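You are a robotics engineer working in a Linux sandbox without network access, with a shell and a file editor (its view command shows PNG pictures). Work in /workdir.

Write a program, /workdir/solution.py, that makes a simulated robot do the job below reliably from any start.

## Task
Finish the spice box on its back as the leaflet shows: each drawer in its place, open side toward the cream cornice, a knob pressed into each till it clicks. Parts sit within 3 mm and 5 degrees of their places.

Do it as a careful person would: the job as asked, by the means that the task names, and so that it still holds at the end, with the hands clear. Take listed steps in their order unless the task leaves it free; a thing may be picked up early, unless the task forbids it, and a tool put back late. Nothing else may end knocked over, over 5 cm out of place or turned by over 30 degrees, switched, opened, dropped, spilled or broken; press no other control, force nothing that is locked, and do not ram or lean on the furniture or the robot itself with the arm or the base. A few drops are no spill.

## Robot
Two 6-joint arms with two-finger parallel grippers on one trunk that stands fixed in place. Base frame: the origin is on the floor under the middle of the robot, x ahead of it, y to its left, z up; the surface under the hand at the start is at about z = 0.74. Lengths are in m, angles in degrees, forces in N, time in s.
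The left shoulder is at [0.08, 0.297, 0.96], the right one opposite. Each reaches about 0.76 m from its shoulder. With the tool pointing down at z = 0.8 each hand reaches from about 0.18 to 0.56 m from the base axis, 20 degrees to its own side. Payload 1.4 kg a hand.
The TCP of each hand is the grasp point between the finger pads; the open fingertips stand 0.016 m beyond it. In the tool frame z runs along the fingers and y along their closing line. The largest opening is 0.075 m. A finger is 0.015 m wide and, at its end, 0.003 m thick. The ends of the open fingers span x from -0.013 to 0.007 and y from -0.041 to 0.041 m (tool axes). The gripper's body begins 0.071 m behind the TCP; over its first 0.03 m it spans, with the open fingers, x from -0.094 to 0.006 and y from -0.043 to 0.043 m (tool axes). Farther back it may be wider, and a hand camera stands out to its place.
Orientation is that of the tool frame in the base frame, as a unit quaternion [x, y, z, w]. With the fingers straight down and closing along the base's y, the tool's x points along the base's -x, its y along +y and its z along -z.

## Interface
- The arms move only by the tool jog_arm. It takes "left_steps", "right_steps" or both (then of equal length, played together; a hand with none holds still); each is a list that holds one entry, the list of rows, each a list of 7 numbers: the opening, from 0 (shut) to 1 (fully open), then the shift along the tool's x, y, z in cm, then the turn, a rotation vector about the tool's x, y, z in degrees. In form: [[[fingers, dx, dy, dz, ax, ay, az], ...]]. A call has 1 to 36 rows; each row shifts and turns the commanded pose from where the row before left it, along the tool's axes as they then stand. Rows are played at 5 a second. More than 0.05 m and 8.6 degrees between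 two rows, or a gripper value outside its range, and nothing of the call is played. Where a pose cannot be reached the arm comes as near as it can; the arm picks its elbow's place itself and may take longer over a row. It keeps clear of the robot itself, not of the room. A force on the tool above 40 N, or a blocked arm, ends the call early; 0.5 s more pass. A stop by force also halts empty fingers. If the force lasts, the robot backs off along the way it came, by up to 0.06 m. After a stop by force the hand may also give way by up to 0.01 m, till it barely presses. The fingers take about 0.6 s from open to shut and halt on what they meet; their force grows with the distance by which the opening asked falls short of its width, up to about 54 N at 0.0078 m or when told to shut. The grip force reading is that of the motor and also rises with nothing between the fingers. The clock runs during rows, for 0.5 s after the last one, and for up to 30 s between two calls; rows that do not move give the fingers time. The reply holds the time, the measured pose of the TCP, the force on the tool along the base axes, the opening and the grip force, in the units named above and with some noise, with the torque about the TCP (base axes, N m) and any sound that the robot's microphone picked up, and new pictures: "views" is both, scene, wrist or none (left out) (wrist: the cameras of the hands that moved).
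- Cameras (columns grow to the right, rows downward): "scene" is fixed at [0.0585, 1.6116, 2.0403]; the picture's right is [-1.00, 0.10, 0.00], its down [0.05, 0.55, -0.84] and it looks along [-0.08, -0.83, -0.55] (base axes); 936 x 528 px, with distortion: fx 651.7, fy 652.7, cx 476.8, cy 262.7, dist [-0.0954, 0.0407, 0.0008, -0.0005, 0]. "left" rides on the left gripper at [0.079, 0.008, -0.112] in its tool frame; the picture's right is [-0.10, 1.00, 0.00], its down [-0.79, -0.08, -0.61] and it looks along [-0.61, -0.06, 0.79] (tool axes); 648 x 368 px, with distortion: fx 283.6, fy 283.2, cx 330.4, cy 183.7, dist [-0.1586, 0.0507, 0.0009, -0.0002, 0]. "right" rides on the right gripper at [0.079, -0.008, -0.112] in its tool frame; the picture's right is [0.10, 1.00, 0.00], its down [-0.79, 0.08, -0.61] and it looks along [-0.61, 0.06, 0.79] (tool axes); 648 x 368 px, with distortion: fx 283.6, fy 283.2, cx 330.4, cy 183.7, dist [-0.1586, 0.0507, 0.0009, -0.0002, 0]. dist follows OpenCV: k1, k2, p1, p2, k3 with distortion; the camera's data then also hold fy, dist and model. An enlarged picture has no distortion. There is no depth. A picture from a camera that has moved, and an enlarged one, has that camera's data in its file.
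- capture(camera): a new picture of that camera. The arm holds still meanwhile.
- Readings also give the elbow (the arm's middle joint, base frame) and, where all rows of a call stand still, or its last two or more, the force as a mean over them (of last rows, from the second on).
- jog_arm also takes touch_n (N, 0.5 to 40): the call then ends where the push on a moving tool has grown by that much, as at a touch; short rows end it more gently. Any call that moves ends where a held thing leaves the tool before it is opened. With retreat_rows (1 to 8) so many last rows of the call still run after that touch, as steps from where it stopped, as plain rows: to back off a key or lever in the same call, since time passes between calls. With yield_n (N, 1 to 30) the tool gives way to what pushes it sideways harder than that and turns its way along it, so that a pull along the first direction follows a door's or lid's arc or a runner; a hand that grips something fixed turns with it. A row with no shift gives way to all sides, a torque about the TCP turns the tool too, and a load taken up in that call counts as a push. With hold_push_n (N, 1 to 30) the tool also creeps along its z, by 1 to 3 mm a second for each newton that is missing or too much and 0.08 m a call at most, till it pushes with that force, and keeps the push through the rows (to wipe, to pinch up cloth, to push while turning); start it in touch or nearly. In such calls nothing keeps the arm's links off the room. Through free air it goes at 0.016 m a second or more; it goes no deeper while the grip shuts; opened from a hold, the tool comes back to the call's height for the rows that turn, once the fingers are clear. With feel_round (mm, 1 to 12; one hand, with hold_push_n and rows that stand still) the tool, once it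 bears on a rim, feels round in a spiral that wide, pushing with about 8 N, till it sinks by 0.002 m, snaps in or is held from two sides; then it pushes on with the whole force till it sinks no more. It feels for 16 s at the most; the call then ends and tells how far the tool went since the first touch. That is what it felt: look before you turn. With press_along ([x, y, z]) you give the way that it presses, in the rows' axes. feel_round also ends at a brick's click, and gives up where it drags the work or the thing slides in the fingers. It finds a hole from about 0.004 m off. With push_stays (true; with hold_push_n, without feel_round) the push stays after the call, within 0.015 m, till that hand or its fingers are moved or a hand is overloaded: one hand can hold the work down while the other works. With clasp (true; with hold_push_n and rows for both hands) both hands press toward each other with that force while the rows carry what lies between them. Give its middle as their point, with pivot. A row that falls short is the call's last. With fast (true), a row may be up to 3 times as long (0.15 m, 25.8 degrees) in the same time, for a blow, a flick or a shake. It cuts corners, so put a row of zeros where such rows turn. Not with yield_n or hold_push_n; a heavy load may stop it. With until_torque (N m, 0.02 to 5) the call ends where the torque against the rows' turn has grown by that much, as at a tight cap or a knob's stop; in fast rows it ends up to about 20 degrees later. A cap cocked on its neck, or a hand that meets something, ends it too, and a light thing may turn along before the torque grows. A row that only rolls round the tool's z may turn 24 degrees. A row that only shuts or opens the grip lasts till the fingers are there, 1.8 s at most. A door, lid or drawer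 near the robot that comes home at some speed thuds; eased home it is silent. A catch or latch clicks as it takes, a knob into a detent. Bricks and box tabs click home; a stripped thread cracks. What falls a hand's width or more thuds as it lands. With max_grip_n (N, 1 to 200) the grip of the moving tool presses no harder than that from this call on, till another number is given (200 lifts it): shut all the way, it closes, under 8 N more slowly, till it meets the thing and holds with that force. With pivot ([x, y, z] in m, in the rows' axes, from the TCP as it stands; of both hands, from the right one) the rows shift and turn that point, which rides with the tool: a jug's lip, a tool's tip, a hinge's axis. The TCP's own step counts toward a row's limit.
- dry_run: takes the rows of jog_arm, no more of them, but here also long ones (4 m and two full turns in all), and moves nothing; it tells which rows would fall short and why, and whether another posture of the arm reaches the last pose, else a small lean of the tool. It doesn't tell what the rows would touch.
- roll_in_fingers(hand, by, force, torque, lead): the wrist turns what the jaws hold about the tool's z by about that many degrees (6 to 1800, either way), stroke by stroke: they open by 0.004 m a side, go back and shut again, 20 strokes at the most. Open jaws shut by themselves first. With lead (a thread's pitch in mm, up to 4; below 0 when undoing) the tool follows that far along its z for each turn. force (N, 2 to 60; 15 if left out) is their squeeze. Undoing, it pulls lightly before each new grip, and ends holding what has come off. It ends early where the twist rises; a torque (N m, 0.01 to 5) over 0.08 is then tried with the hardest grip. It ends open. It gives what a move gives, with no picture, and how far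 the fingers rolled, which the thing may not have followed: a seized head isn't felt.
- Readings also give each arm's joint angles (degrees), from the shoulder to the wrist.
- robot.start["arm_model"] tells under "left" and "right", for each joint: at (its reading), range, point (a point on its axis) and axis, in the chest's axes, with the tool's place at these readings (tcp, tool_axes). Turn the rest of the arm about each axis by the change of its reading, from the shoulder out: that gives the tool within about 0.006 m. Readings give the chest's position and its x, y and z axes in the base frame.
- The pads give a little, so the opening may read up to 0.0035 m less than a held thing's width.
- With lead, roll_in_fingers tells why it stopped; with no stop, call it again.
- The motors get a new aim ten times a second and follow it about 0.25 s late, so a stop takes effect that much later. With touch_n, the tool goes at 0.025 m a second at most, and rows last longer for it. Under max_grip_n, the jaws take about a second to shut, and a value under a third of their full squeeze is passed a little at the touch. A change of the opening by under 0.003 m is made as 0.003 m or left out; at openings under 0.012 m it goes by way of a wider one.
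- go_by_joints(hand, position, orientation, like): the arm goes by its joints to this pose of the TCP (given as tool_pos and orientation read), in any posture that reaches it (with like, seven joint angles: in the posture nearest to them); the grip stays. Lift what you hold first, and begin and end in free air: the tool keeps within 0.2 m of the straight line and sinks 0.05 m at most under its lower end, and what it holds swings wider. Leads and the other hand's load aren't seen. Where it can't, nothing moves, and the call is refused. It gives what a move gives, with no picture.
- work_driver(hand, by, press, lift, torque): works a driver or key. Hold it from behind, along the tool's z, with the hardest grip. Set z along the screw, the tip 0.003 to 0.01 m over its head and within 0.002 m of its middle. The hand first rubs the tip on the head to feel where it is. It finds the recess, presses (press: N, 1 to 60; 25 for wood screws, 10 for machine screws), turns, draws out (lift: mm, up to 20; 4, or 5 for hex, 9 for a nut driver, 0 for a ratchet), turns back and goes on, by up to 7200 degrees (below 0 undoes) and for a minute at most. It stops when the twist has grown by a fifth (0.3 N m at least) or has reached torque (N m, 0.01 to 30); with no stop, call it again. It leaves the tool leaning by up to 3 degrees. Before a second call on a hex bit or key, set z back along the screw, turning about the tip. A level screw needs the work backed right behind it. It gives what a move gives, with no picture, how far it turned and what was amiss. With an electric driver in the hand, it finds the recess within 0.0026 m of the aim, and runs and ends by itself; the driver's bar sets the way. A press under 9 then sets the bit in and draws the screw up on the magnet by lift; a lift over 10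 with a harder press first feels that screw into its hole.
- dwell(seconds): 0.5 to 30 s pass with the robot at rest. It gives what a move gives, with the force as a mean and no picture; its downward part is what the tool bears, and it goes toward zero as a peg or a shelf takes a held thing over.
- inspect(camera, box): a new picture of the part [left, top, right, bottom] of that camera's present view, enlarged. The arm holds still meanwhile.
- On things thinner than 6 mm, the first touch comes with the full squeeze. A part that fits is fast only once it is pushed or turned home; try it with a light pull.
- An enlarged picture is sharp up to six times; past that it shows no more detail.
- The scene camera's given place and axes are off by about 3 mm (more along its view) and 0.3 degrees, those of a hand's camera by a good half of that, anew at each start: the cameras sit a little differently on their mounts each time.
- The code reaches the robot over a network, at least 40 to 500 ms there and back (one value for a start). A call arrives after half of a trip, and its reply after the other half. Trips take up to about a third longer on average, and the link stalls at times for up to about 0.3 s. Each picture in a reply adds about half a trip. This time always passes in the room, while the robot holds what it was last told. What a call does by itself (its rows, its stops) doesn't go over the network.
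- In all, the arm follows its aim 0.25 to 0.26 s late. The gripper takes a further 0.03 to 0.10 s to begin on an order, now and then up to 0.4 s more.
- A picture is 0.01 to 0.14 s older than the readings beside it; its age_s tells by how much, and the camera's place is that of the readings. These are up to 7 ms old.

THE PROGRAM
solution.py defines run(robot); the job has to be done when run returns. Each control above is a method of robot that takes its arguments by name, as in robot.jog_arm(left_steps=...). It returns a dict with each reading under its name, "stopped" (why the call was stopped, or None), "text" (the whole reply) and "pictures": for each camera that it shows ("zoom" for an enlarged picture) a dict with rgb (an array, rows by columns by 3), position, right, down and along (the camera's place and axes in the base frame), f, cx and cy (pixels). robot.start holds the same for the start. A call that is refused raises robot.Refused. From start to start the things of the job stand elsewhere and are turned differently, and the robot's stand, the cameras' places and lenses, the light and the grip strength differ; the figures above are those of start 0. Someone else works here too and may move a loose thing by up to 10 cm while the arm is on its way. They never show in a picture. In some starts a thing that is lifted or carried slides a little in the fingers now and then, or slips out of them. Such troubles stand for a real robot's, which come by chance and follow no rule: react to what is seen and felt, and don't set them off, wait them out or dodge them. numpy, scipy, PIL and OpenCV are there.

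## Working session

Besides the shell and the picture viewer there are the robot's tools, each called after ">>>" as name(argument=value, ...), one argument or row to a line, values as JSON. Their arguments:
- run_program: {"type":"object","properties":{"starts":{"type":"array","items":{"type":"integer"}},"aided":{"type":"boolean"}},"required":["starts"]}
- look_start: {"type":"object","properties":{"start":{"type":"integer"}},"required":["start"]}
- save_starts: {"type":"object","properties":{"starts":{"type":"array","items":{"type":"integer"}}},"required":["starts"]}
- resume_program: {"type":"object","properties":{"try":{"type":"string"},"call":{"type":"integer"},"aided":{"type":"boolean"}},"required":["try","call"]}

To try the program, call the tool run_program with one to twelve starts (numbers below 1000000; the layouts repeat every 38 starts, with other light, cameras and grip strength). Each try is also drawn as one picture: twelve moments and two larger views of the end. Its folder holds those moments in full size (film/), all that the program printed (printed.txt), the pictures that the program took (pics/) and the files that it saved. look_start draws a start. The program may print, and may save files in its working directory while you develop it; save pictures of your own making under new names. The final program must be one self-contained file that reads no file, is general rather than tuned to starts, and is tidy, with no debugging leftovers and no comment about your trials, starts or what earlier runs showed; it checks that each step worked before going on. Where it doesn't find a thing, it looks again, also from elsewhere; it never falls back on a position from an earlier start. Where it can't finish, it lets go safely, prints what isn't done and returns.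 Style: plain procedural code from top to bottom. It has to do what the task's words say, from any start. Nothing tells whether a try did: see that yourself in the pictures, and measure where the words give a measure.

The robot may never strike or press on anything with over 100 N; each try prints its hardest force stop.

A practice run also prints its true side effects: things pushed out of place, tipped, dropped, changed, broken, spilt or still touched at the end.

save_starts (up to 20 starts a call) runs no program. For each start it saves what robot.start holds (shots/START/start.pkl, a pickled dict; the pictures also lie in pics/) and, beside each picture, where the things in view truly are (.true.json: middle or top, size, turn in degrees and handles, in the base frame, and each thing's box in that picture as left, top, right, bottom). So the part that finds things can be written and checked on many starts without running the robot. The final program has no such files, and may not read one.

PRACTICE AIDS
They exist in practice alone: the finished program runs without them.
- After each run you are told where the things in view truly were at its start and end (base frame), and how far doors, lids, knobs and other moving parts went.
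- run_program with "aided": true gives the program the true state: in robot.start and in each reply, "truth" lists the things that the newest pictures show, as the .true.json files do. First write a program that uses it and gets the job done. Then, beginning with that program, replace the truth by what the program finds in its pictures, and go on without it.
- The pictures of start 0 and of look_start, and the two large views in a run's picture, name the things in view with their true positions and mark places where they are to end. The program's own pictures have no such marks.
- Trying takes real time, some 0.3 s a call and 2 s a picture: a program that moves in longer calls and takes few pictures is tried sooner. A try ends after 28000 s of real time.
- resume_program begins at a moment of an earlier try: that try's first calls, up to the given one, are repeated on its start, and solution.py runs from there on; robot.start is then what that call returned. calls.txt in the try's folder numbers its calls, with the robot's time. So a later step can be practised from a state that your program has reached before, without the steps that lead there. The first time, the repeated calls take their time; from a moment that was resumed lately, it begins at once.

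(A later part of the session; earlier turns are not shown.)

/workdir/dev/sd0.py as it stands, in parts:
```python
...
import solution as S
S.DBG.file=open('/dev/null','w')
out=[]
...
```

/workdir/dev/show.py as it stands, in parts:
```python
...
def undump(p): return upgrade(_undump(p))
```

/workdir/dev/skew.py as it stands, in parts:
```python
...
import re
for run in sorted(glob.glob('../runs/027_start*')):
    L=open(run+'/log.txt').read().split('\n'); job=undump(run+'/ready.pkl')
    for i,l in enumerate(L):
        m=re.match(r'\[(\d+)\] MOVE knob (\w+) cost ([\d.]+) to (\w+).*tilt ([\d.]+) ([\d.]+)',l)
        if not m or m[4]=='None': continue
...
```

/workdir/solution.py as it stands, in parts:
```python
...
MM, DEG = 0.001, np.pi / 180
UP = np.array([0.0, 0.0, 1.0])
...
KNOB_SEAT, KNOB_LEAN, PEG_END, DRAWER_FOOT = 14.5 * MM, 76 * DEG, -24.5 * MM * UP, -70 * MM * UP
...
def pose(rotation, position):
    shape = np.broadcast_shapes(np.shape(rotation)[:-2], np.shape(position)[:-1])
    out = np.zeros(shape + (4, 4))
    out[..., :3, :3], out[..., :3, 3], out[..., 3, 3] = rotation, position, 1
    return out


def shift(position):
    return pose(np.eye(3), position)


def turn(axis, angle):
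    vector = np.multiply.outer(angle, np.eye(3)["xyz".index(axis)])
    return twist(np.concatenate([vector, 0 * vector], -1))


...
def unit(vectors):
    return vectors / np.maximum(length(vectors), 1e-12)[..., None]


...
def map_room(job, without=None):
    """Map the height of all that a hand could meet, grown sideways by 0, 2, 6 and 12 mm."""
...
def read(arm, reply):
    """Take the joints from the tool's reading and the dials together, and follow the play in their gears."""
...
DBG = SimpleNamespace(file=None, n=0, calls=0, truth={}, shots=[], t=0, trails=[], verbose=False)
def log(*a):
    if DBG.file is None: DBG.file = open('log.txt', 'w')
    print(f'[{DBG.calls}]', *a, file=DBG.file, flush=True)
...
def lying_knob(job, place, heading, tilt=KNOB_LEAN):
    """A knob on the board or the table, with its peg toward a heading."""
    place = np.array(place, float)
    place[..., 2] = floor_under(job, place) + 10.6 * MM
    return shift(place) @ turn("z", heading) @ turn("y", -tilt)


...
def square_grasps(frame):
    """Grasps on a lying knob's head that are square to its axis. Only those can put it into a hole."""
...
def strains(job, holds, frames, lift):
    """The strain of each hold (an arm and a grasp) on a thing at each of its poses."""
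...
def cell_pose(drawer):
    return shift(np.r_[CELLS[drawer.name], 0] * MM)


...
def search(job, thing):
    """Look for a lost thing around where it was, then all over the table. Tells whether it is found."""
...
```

```bash
cd /workdir/dev && grep -h " peg (" ../runs/02[67]_start*/log.txt | python3 -c "
import sys,re,collections
c=collections.Counter(); n=collections.Counter()
for l in sys.stdin:
    m=re.search(r'peg (\(.*?\)) \[(.*?)\]',l); n[m[1]]+=1; c[m[1]]+=float(m[2].split()[2])<-5.5
for k in n: print(k,c[k],n[k])
"; cat > tside.py <<'E'
from show import *
import solution as S, re
S.DBG.file=open('/dev/null','w')
for run in ['027_start13','027_start6','027_start21','027_start42','027_start9','026_start19','026_start24','026_start3','026_start5','026_start7','026_start0']:
    run='../runs/'+run; log=open(run+'/log.txt').read()
    k=re.findall(r'\[(\d+)\] RESULT [bt-z,g,p,o,c]\w+ True',log[:log.index('MOVE knob')])[-1]
    job=undump(f'{run}/d{k}.pkl')
    for d in job.drawers: d.done=True; d.pose=cell_pose(d); d.knob=None
    th=job.knobs[0]; P=lying_knob(job,np.zeros(3),0); grasps=square_grasps(P); holds=list(itertools.product(job.arms,grasps))
    eyes=np.array([(g.pose@a.mount)[:3,3] for a,g in holds]); ang=np.arccos(unit(eyes)[:,2])/DEG; own=np.array([g.cost for a,g in holds])+0.25*np.clip(1-eyes[:,2]/(28*MM),0,3)**2/2
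    ok=np.array([g.pose[2,2]<-0.1 for a,g in holds]); out=[]
    for full in (0,1):
      row=[]
      for d in job.drawers:
        for o,kn in zip(job.drawers,job.knobs): kn.pose=shift(KNOB_SEAT*UP)@o.pose if full and o is not d else None
        map_room(job)
        goals=d.pose@shift(KNOB_SEAT*UP)@turn('z',np.arange(0,360,12)*DEG)
        c=strains(job,holds,goals,35*MM).min(1)+own; c[~ok]=np.inf
        row.append(f"{c[ang>55].min():.1f}/{c[(ang>16)&(ang<55)].min():.1f}/{c[ang<16].min():.1f}")
      print(run[8:],full,' '.join(row))
print(sorted(set(ang.round())))
E
python3 tside.py
```

```text
(0, 0) 76 131
(1.8, 0) 6 40
(-1.8, 0) 13 34
(3.4, 0.8) 0 15
(-3.4, -0.8) 2 15
(0, 1.6) 2 13
(0, -1.6) 3 11
027_start13 0 0.0/0.3/0.1 0.0/2.2/0.1 0.0/inf/0.1 0.0/0.1/0.1 0.0/0.1/0.0 0.0/0.1/0.1 0.0/0.1/0.0
027_start13 1 0.0/0.3/0.1 0.0/inf/0.2 0.0/inf/0.1 0.0/0.1/0.1 0.0/0.1/0.1 0.0/0.1/0.1 0.0/0.1/0.0
027_start6 0 0.0/0.1/0.0 0.0/2.2/0.0 0.0/2.0/0.0 0.0/0.1/0.0 0.0/0.1/0.0 0.0/0.4/0.0 0.0/0.1/0.0
027_start6 1 0.0/0.1/0.0 0.0/inf/0.1 0.0/inf/0.1 0.0/0.1/0.0 0.0/0.1/0.0 0.0/0.4/0.0 0.0/0.1/0.0
027_start21 0 0.0/0.3/0.0 0.0/2.0/0.0 0.0/2.0/0.0 0.0/0.1/0.0 0.0/0.1/0.0 0.0/0.1/0.0 0.0/0.1/0.0
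027_start21 1 0.0/0.3/0.1 0.0/inf/0.1 0.0/inf/0.1 0.0/0.1/0.0 0.0/0.1/0.0 0.0/0.1/0.0 0.0/0.1/0.0
027_start42 0 0.0/0.2/0.0 0.0/2.2/0.0 0.0/inf/0.0 0.0/0.1/0.0 0.0/0.1/0.0 0.0/0.6/0.0 0.0/0.1/0.0
027_start42 1 0.0/0.2/0.0 0.0/inf/0.1 0.0/inf/0.1 0.0/0.1/0.0 0.0/0.1/0.0 0.0/0.6/0.0 0.0/0.1/0.0
027_start9 0 0.0/0.3/0.0 0.0/2.0/0.0 0.0/2.0/0.0 0.0/0.1/0.0 0.0/0.1/0.0 0.0/0.1/0.0 0.0/0.1/0.0
027_start9 1 0.0/0.3/0.1 0.0/inf/0.1 0.0/inf/0.1 0.0/0.1/0.0 0.0/0.1/0.0 0.0/0.1/0.0 0.0/0.1/0.0
026_start19 0 0.0/0.3/0.0 0.0/2.0/0.0 0.0/2.0/0.0 0.0/0.1/0.0 0.0/0.1/0.0 0.0/0.5/0.0 0.0/0.1/0.0
026_start19 1 0.0/0.3/0.0 0.0/inf/0.1 0.0/inf/0.1 0.0/0.1/0.0 0.0/0.1/0.0 0.0/0.5/0.0 0.0/0.1/0.0
026_start24 0 0.0/0.3/0.0 0.0/2.0/0.0 0.0/2.0/0.0 0.0/0.2/0.0 0.0/0.1/0.0 0.0/0.4/0.0 0.0/0.1/0.0
026_start24 1 0.0/0.3/0.0 0.0/inf/0.1 0.0/inf/0.1 0.0/0.2/0.0 0.0/0.1/0.0 0.0/0.4/0.0 0.0/0.1/0.0
026_start3 0 0.0/0.3/0.1 0.0/2.1/0.1 0.0/2.2/0.0 0.0/0.1/0.0 0.0/0.1/0.0 0.0/0.1/0.0 0.0/0.1/0.0
026_start3 1 0.0/0.3/0.1 0.0/inf/0.1 0.0/inf/0.1 0.0/0.1/0.0 0.0/0.1/0.0 0.0/0.1/0.1 0.0/0.1/0.0
026_start5 0 0.0/0.1/0.0 0.0/2.3/0.0 0.0/2.1/0.0 0.0/0.1/0.0 0.0/0.1/0.0 0.0/0.2/0.0 0.0/0.1/0.0
026_start5 1 0.0/0.1/0.0 0.0/inf/0.1 0.0/inf/0.1 0.0/0.1/0.0 0.0/0.1/0.0 0.0/0.2/0.0 0.0/0.1/0.0
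026_start7 0 0.0/0.1/0.0 0.0/inf/0.0 0.0/inf/0.0 0.0/0.1/0.0 0.0/0.1/0.0 0.0/0.5/0.0 0.0/0.1/0.0
026_start7 1 0.0/0.1/0.0 0.0/inf/0.1 0.0/inf/0.1 0.0/0.1/0.0 0.0/0.1/0.0 0.0/0.5/0.0 0.0/0.1/0.0
026_start0 0 0.0/0.3/0.1 0.0/inf/0.3 0.0/inf/0.1 0.0/0.1/0.1 0.0/0.1/0.1 0.0/0.1/0.1 0.0/0.1/0.0
026_start0 1 0.0/0.3/0.2 0.0/inf/0.4 0.0/inf/0.2 0.0/0.1/0.1 0.0/0.1/0.1 0.0/0.1/0.1 0.0/0.1/0.0
[np.float64(3.0), np.float64(6.0), np.float64(7.0), np.float64(13.0), np.float64(18.0), np.float64(19.0), np.float64(24.0), np.float64(25.0), np.float64(30.0), np.float64(31.0), np.float64(36.0), np.float64(37.0), np.float64(42.0), np.float64(43.0), np.float64(48.0), np.float64(49.0), np.float64(54.0), np.float64(55.0), np.float64(60.0), np.float64(61.0), np.float64(66.0), np.float64(67.0), np.float64(72.0), np.float64(73.0), np.float64(74.0), np.float64(78.0), np.float64(79.0), np.float64(80.0), np.float64(85.0), np.float64(86.0), np.float64(91.0), np.float64(92.0), np.float64(97.0), np.float64(98.0), np.float64(103.0), np.float64(104.0), np.float64(109.0), np.float64(110.0), np.float64(115.0), np.float64(116.0), np.float64(121.0), np.float64(122.0), np.float64(127.0), np.float64(128.0), np.float64(133.0), np.float64(134.0), np.float64(139.0), np.float64(140.0), np.float64(145.0), np.float64(146.0), np.float64(151.0), np.float64(152.0), np.float64(157.0), np.float64(158.0)]
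```

```bash
cd /workdir/dev && cat > elb.py <<'E'
import glob,re,pickle,numpy as np
R=[]
for run in sorted(glob.glob('../runs/02[5-9]_start*')):
    last=None
    for l in open(run+'/log.txt'):
        m=re.match(r'\[(\d+)\]   see (\w+)',l)
        if m: last=(int(m[1]),m[2])
        m=re.match(r'\[(\d+)\]   take (\w+) (\S+) \[(.*)\]',l)
        if m and last:
            d=pickle.load(open(f'{run}/s/{last[0]:04d}.pkl','rb')); R.append((np.degrees(d['joints'][2]),run[8:],m[1],last[1],m[2],m[3],m[4]))
R.sort()
for r in R[:22]: print(f'{r[0]:.0f}',*r[1:])
print(len(R),'fails:'); 
for r in R[22:]:
    if r[4]=='False': print(f'{r[0]:.0f}',*r[1:])
E
python3 elb.py; sed -n 250,362p ../src/p2_vision.py
```

```text
19 026_start0 408 knob True 19.0  0.57 -1.33 -0.6  -3.04  0.19  0.06
22 027_start6 782 knob False 26.599999999999998 -0.05  1.15  0.39  4.88 -0.91  1.12
22 027_start13 410 knob True 18.9  0.1  -0.08 -0.07  1.46  1.32  0.15
23 027_start6 510 orange False 60.0 -0.25  0.94  0.14  6.75  0.77  5.93
24 027_start6 524 orange False 60.0  -0.23   1.53   0.5    0.36   3.98 -11.07
27 026_start0 512 knob True 19.4  0.07  0.11 -0.07  0.92 -0.93  0.  
31 027_start6 429 orange False 60.0   0.47  -5.89  -1.56 -44.47   9.24 -48.76
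32 027_start9 170 yellow False 60.0  -0.17   0.86   0.08  -8.03   1.09 -11.18
33 027_start6 183 teal False 60.0   0.01  -0.21   0.34  -1.95   1.21 -13.19
38 026_start3 369 knob True 19.2  0.45 -0.54  0.06 -1.67 -1.16 -1.38
40 026_start19 494 knob True 19.2  0.18 -0.25  0.08  0.95 -2.04 -1.4 
40 027_start2 451 knob True 19.0  0.05 -0.07  0.1   0.33 -0.04 -0.83
41 027_start6 440 orange False 60.0  -0.72  -0.47   1.05   0.48  -7.47 -19.2 
43 026_start24 326 knob True 19.2 -0.13  0.18 -0.18  1.72 -0.29 -1.1 
44 025_start24 339 knob True 19.4 -0.28  0.65 -0.1   2.6  -0.29 -0.39
45 027_start9 111 teal True 44.8  0.07  0.01 -0.11  0.63  0.05  0.66
45 027_start9 398 knob True 19.2  0.03 -0.21 -0.01  0.53  0.08  1.11
46 027_start6 220 teal True 45.1 -0.17 -0.02 -0.06  0.85  1.23 -1.26
46 025_start0 134 blue True 45.199999999999996  0.16 -0.18 -0.25 -0.32 -0.4  -0.78
48 026_start7 376 knob True 19.3  0.02 -0.06  0.1   0.52  0.46  0.15
49 025_start3 231 yellow False 60.1  0.42 -0.96 -0.96 -1.65  0.95 -4.24
49 026_start0 617 knob True 19.4  0.44  1.2   0.28  1.39 -2.49 -1.15
351 fails:
60 027_start6 171 teal False 60.0  -1.88  -0.47  -0.32   1.96   1.38 -10.84
69 027_start6 629 orange False 60.0   0.91  -6.84   0.12 -35.67  -7.57 -24.03
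70 027_start6 576 orange False 60.0   0.98  -6.5    0.36 -32.78 -10.32 -27.78
71 027_start6 617 orange False 60.0   0.76  -0.74   0.   -15.25  -8.34 -22.81
72 027_start6 586 orange False 60.0  -0.11   1.25   0.2   -0.59  -3.33 -18.13
75 027_start6 605 orange False 60.0  0.17 -0.13 -0.06  2.43 -3.61 -0.63
75 027_start6 542 orange False 75.0  -3.01  -4.84   2.98 -12.62  -4.68   1.5 
76 027_start6 564 orange False 60.0   0.4    0.89   0.68  -2.99  -6.21 -18.96
78 027_start6 402 orange False 75.0  -4.34  -3.97   2.18 -11.07   4.69  -3.  
78 027_start6 385 orange False 75.0   0.37  -0.9    0.59 -10.4  -11.51 -17.57
79 027_start6 646 knob False 34.099999999999994  1.38  0.62  1.13  6.35 -1.83  1.84
113 027_start6 412 orange False 75.0   0.61  -0.67   0.01 -19.36 -12.09 -12.64
117 027_start6 985 knob False 26.5  0.17  1.3  -0.16  3.24  0.01 -2.39
124 027_start6 204 teal False 60.0  1.37 -0.8   0.19  1.51 -2.96 -2.2 
127 027_start42 531 knob False 26.1  0.3  -0.32 -0.07 -1.53 -0.18 -2.88
139 026_start5 81 blue False 60.0 -0.37  0.01 -0.37 -0.93  3.38  1.09
142 026_start7 682 knob False 27.2   1.04  -1.88  -0.54 -10.6   -3.97  -4.98
147 026_start0 602 knob False 27.4  1.2  -0.08 -0.44 -3.47 -2.05 -1.65
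147 027_start6 800 knob False 26.9 -1.15  1.41 -0.15  1.51  1.41 -6.03
149 027_start6 738 knob False 26.9 -0.8  -0.2   2.08 -3.21 -0.09 -5.22
150 027_start6 751 knob False 26.7 -1.02  0.41  1.35 -1.01  2.27 -4.44
150 027_start6 764 knob False 27.2 -0.4   0.67  0.1   0.01  0.13 -6.85
        view, shown = sample(shot.tone[..., 0].copy(), spots), in_view(shot, spots)
        merit = sum(cv2.matchTemplate(np.minimum(abs(np.gradient(view, axis=k)), 0.04) * shown, pattern[k],
                                      cv2.TM_CCOEFF) for k in (0, 1))
        row, column = np.unravel_index(merit.argmax(), merit.shape)
        guesses.append((merit.max(), shift(-plan[row + 35, column + 62]) @ shot.pose))
    matches = []
    for _, camera in sorted(guesses, key=lambda guess: -guess[0])[:6]:
        shot.pose = camera
        match = fit(outline, np.eye(4), [shot], np.eye(6) * 1e3, (5, 5, 4, 3, 2, 2))
        matches.append((match.hits, match.share, inverse(match.pose) @ camera, match.firmness))
    hits, share, shot.pose, firmness = max(matches, key=lambda match: match[0])
    log("  find_box", shot.arm.name, [(int(m[0]), round(float(m[1]), 2)) for m in matches])  #dbg
    return firmness if hits > (150 if outline is BOX else 230) and share > 0.6 else None


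def find_trunk(job):
    """Place the robot's base where the arms' errors put it, and then where the pictures show its beam's front."""
    arms = [arm for arm in job.arms if arm.sights] or job.arms
    first, last = (arms[k].root @ twist(arms[k].errors[STAND]) @ shift(-arms[k].shoulder) for k in (0, -1))
    body, slides = first @ twist(untwist(inverse(first) @ last) / 2), np.arange(-24, 25) * MM
    merit = 0.3 - abs(slides)
    for shot, z in itertools.product(job.shots, BEAM[:, 2]):
        edge = lattice((BEAM[1, 0], -0.42, z), (BEAM[1, 0], 0.42, z), 0.01)
        spots = project(shot, carried(body @ shift(np.outer(slides, (1, 0, 0))), edge))
        near = length(carried(body, edge) - shot.pose[:3, 3]) < 0.35
        if z == BEAM[1, 2] or carried(inverse(body), shot.pose[:3, 3])[0] > BEAM[1, 0] + 0.05:
            steps = np.gradient(sample(shot.tone, spots).mean(-1), axis=0)
            merit = merit + (np.minimum(abs(steps), 0.02) * (in_view(shot, spots).all(0) & near)).sum(1)
    log("  trunk", len(job.shots), slides[merit.argmax()] / MM, merit.max(), np.median(merit))  #dbg
    for arm in job.arms:
        arm.body = body @ shift((slides[merit.argmax()] * (merit.max() > 1.5 * np.median(merit)), 0, 0))
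    map_room(job)


def viewpoints(job, arm, targets, near, far, clear=30 * MM, count=3000):
    """Postures from which the hand's camera sees one of some points over the fingers."""
    draw = job.random.uniform
    targets = np.reshape(targets, (-1, 3))
    targets = targets[job.random.integers(len(targets), size=count)]
    outward = targets - arm.root[:3, 3]
    tools = (turn("z", np.arctan2(outward[:, 1], outward[:, 0]) + draw(-1.7, 1.7, count))
             @ turn("y", np.pi - draw(-0.5, 0.9, count)) @ turn("x", draw(-0.6, 0.6, count)))
    rays = unit(np.c_[draw(-0.3, 0.3, count), draw(-0.45, -0.25, count), np.ones(count)])
    sighted = carried(arm.mount, rays * draw(near, far, (count, 1)))
    tools[:, :3, 3] = targets - (tools[:, :3, :3] @ sighted[..., None])[..., 0]
    joints, room = joints_for(arm, tools)
    able = (room > 5 * DEG) & (abs(joints[:, 0]) < 80 * DEG) & (joints[:, 1] > -35 * DEG)
    joints = joints[able]
    return joints[free_room(job, arm, joints, np.vstack(hand_points(FULL_OPENING) + (arm.load,))) > clear][:400]


def sighted_from(arm, joints, points, far=0.42):
    """For each posture, which points its camera shows well."""
    cameras = camera_at(arm, joints)
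    local, eyes = carried(inverse(cameras), points), cameras[:, None, :3, 3]
    return (in_view(arm.lens, pixels(arm.lens, local)) & (abs(local[..., 0]) < 0.85 * local[..., 2])
            & (length(local) < far) & (unit(eyes - points)[..., 2] > 0.5) & in_the_open(arm, points, eyes))


def meet_box(job, arm):
    """Look from several places till the box is found."""
    side = np.sign(arm.shoulder[1])
    for x, y, z, heading, tilt in ((0.34, 0.14, 1.0, -35, 10), (0.4, 0.08, 1.0, -35, 15), (0.28, 0.1, 1.0, -40, 5),
                                   (0.36, 0.04, 1.0, -55, 15), (0.36, 0.25, 1.0, -50, 10), (0.3, 0.0, 1.0, -30, 5)):
        tool = shift(np.array([x, side * y, z]) - arm.shoulder) @ turn("z", side * heading * DEG)
        follow(job, arm, backward(tool @ turn("y", np.pi - tilt * DEG))[0], still=2)
        shot = photograph(job, arm)
        errors = np.array([(0, 0, 0, wrist, 0, roll) for wrist in np.arange(-7.5, 8, 3) for roll in (-3.5, 0, 3.5)])
        firmness = find_box(shot, BOX_AND_BOARD, camera_at(arm, shot.joints + errors * DEG) @ shot.seat)
        if firmness is not None:
            arm.root = shift((shot.pose - camera_at(arm, shot.joints))[:3, 3] * (1, 1, 0)) @ arm.root
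            learn(shot, firmness)
            for _ in range(3):
                calibrate(arm)
            job.shots.append(shot)
            return True
    return False


def study_box(job, arm, count):
    """Look at the box from the postures about which the arm's errors are least known."""
    marks = lattice(*CARCASS * (1, 1, 0), 0.04)
    postures = viewpoints(job, arm, marks * 0.5, 0.19, 0.36, count=6000)
    postures = postures[sighted_from(arm, postures, marks).mean(1) > 0.7]
    for _ in range(min(count, len(postures))):
        doubt = np.trace(camera_doubt(arm, postures)[:, 3:, 3:], axis1=1, axis2=2)
        best = (np.sqrt(doubt) * (1 - 0.05 * abs(postures - arm.joints).max(1))).argmax()
        travel(job, arm, postures[best])
        job.shots.append(photograph(job, arm))
        anchor(job, job.shots[-1], BOX_AND_BOARD, 110)
        postures = np.delete(postures, best, 0)


def survey(job, arm, points, wanted):
    """Take pictures till each point has been shown as often as wanted. Gives what is still wanted."""
    postures = viewpoints(job, arm, points[wanted > 0], 0.24, 0.36) if wanted.max() > 0 else []
    if len(postures) == 0:
        return wanted
    shown, chosen = sighted_from(arm, postures, points), []
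    for _ in range(9):
        gain = shown @ np.maximum(wanted, 0) ** 2
        if gain.max() < 0.012 * len(points):
            break
        chosen.append(postures[gain.argmax()])
        wanted = wanted - shown[gain.argmax()]
        shown[abs(postures - chosen[-1]).max(1) < 15 * DEG] = False
    while chosen:
        travel(job, arm, chosen.pop(length(np.array(chosen) - arm.joints).argmin()))
        job.shots.append(photograph(job, arm))
        anchor(job, job.shots[-1], BOX if job.ready else BOX_AND_BOARD, 110)
    return wanted
```

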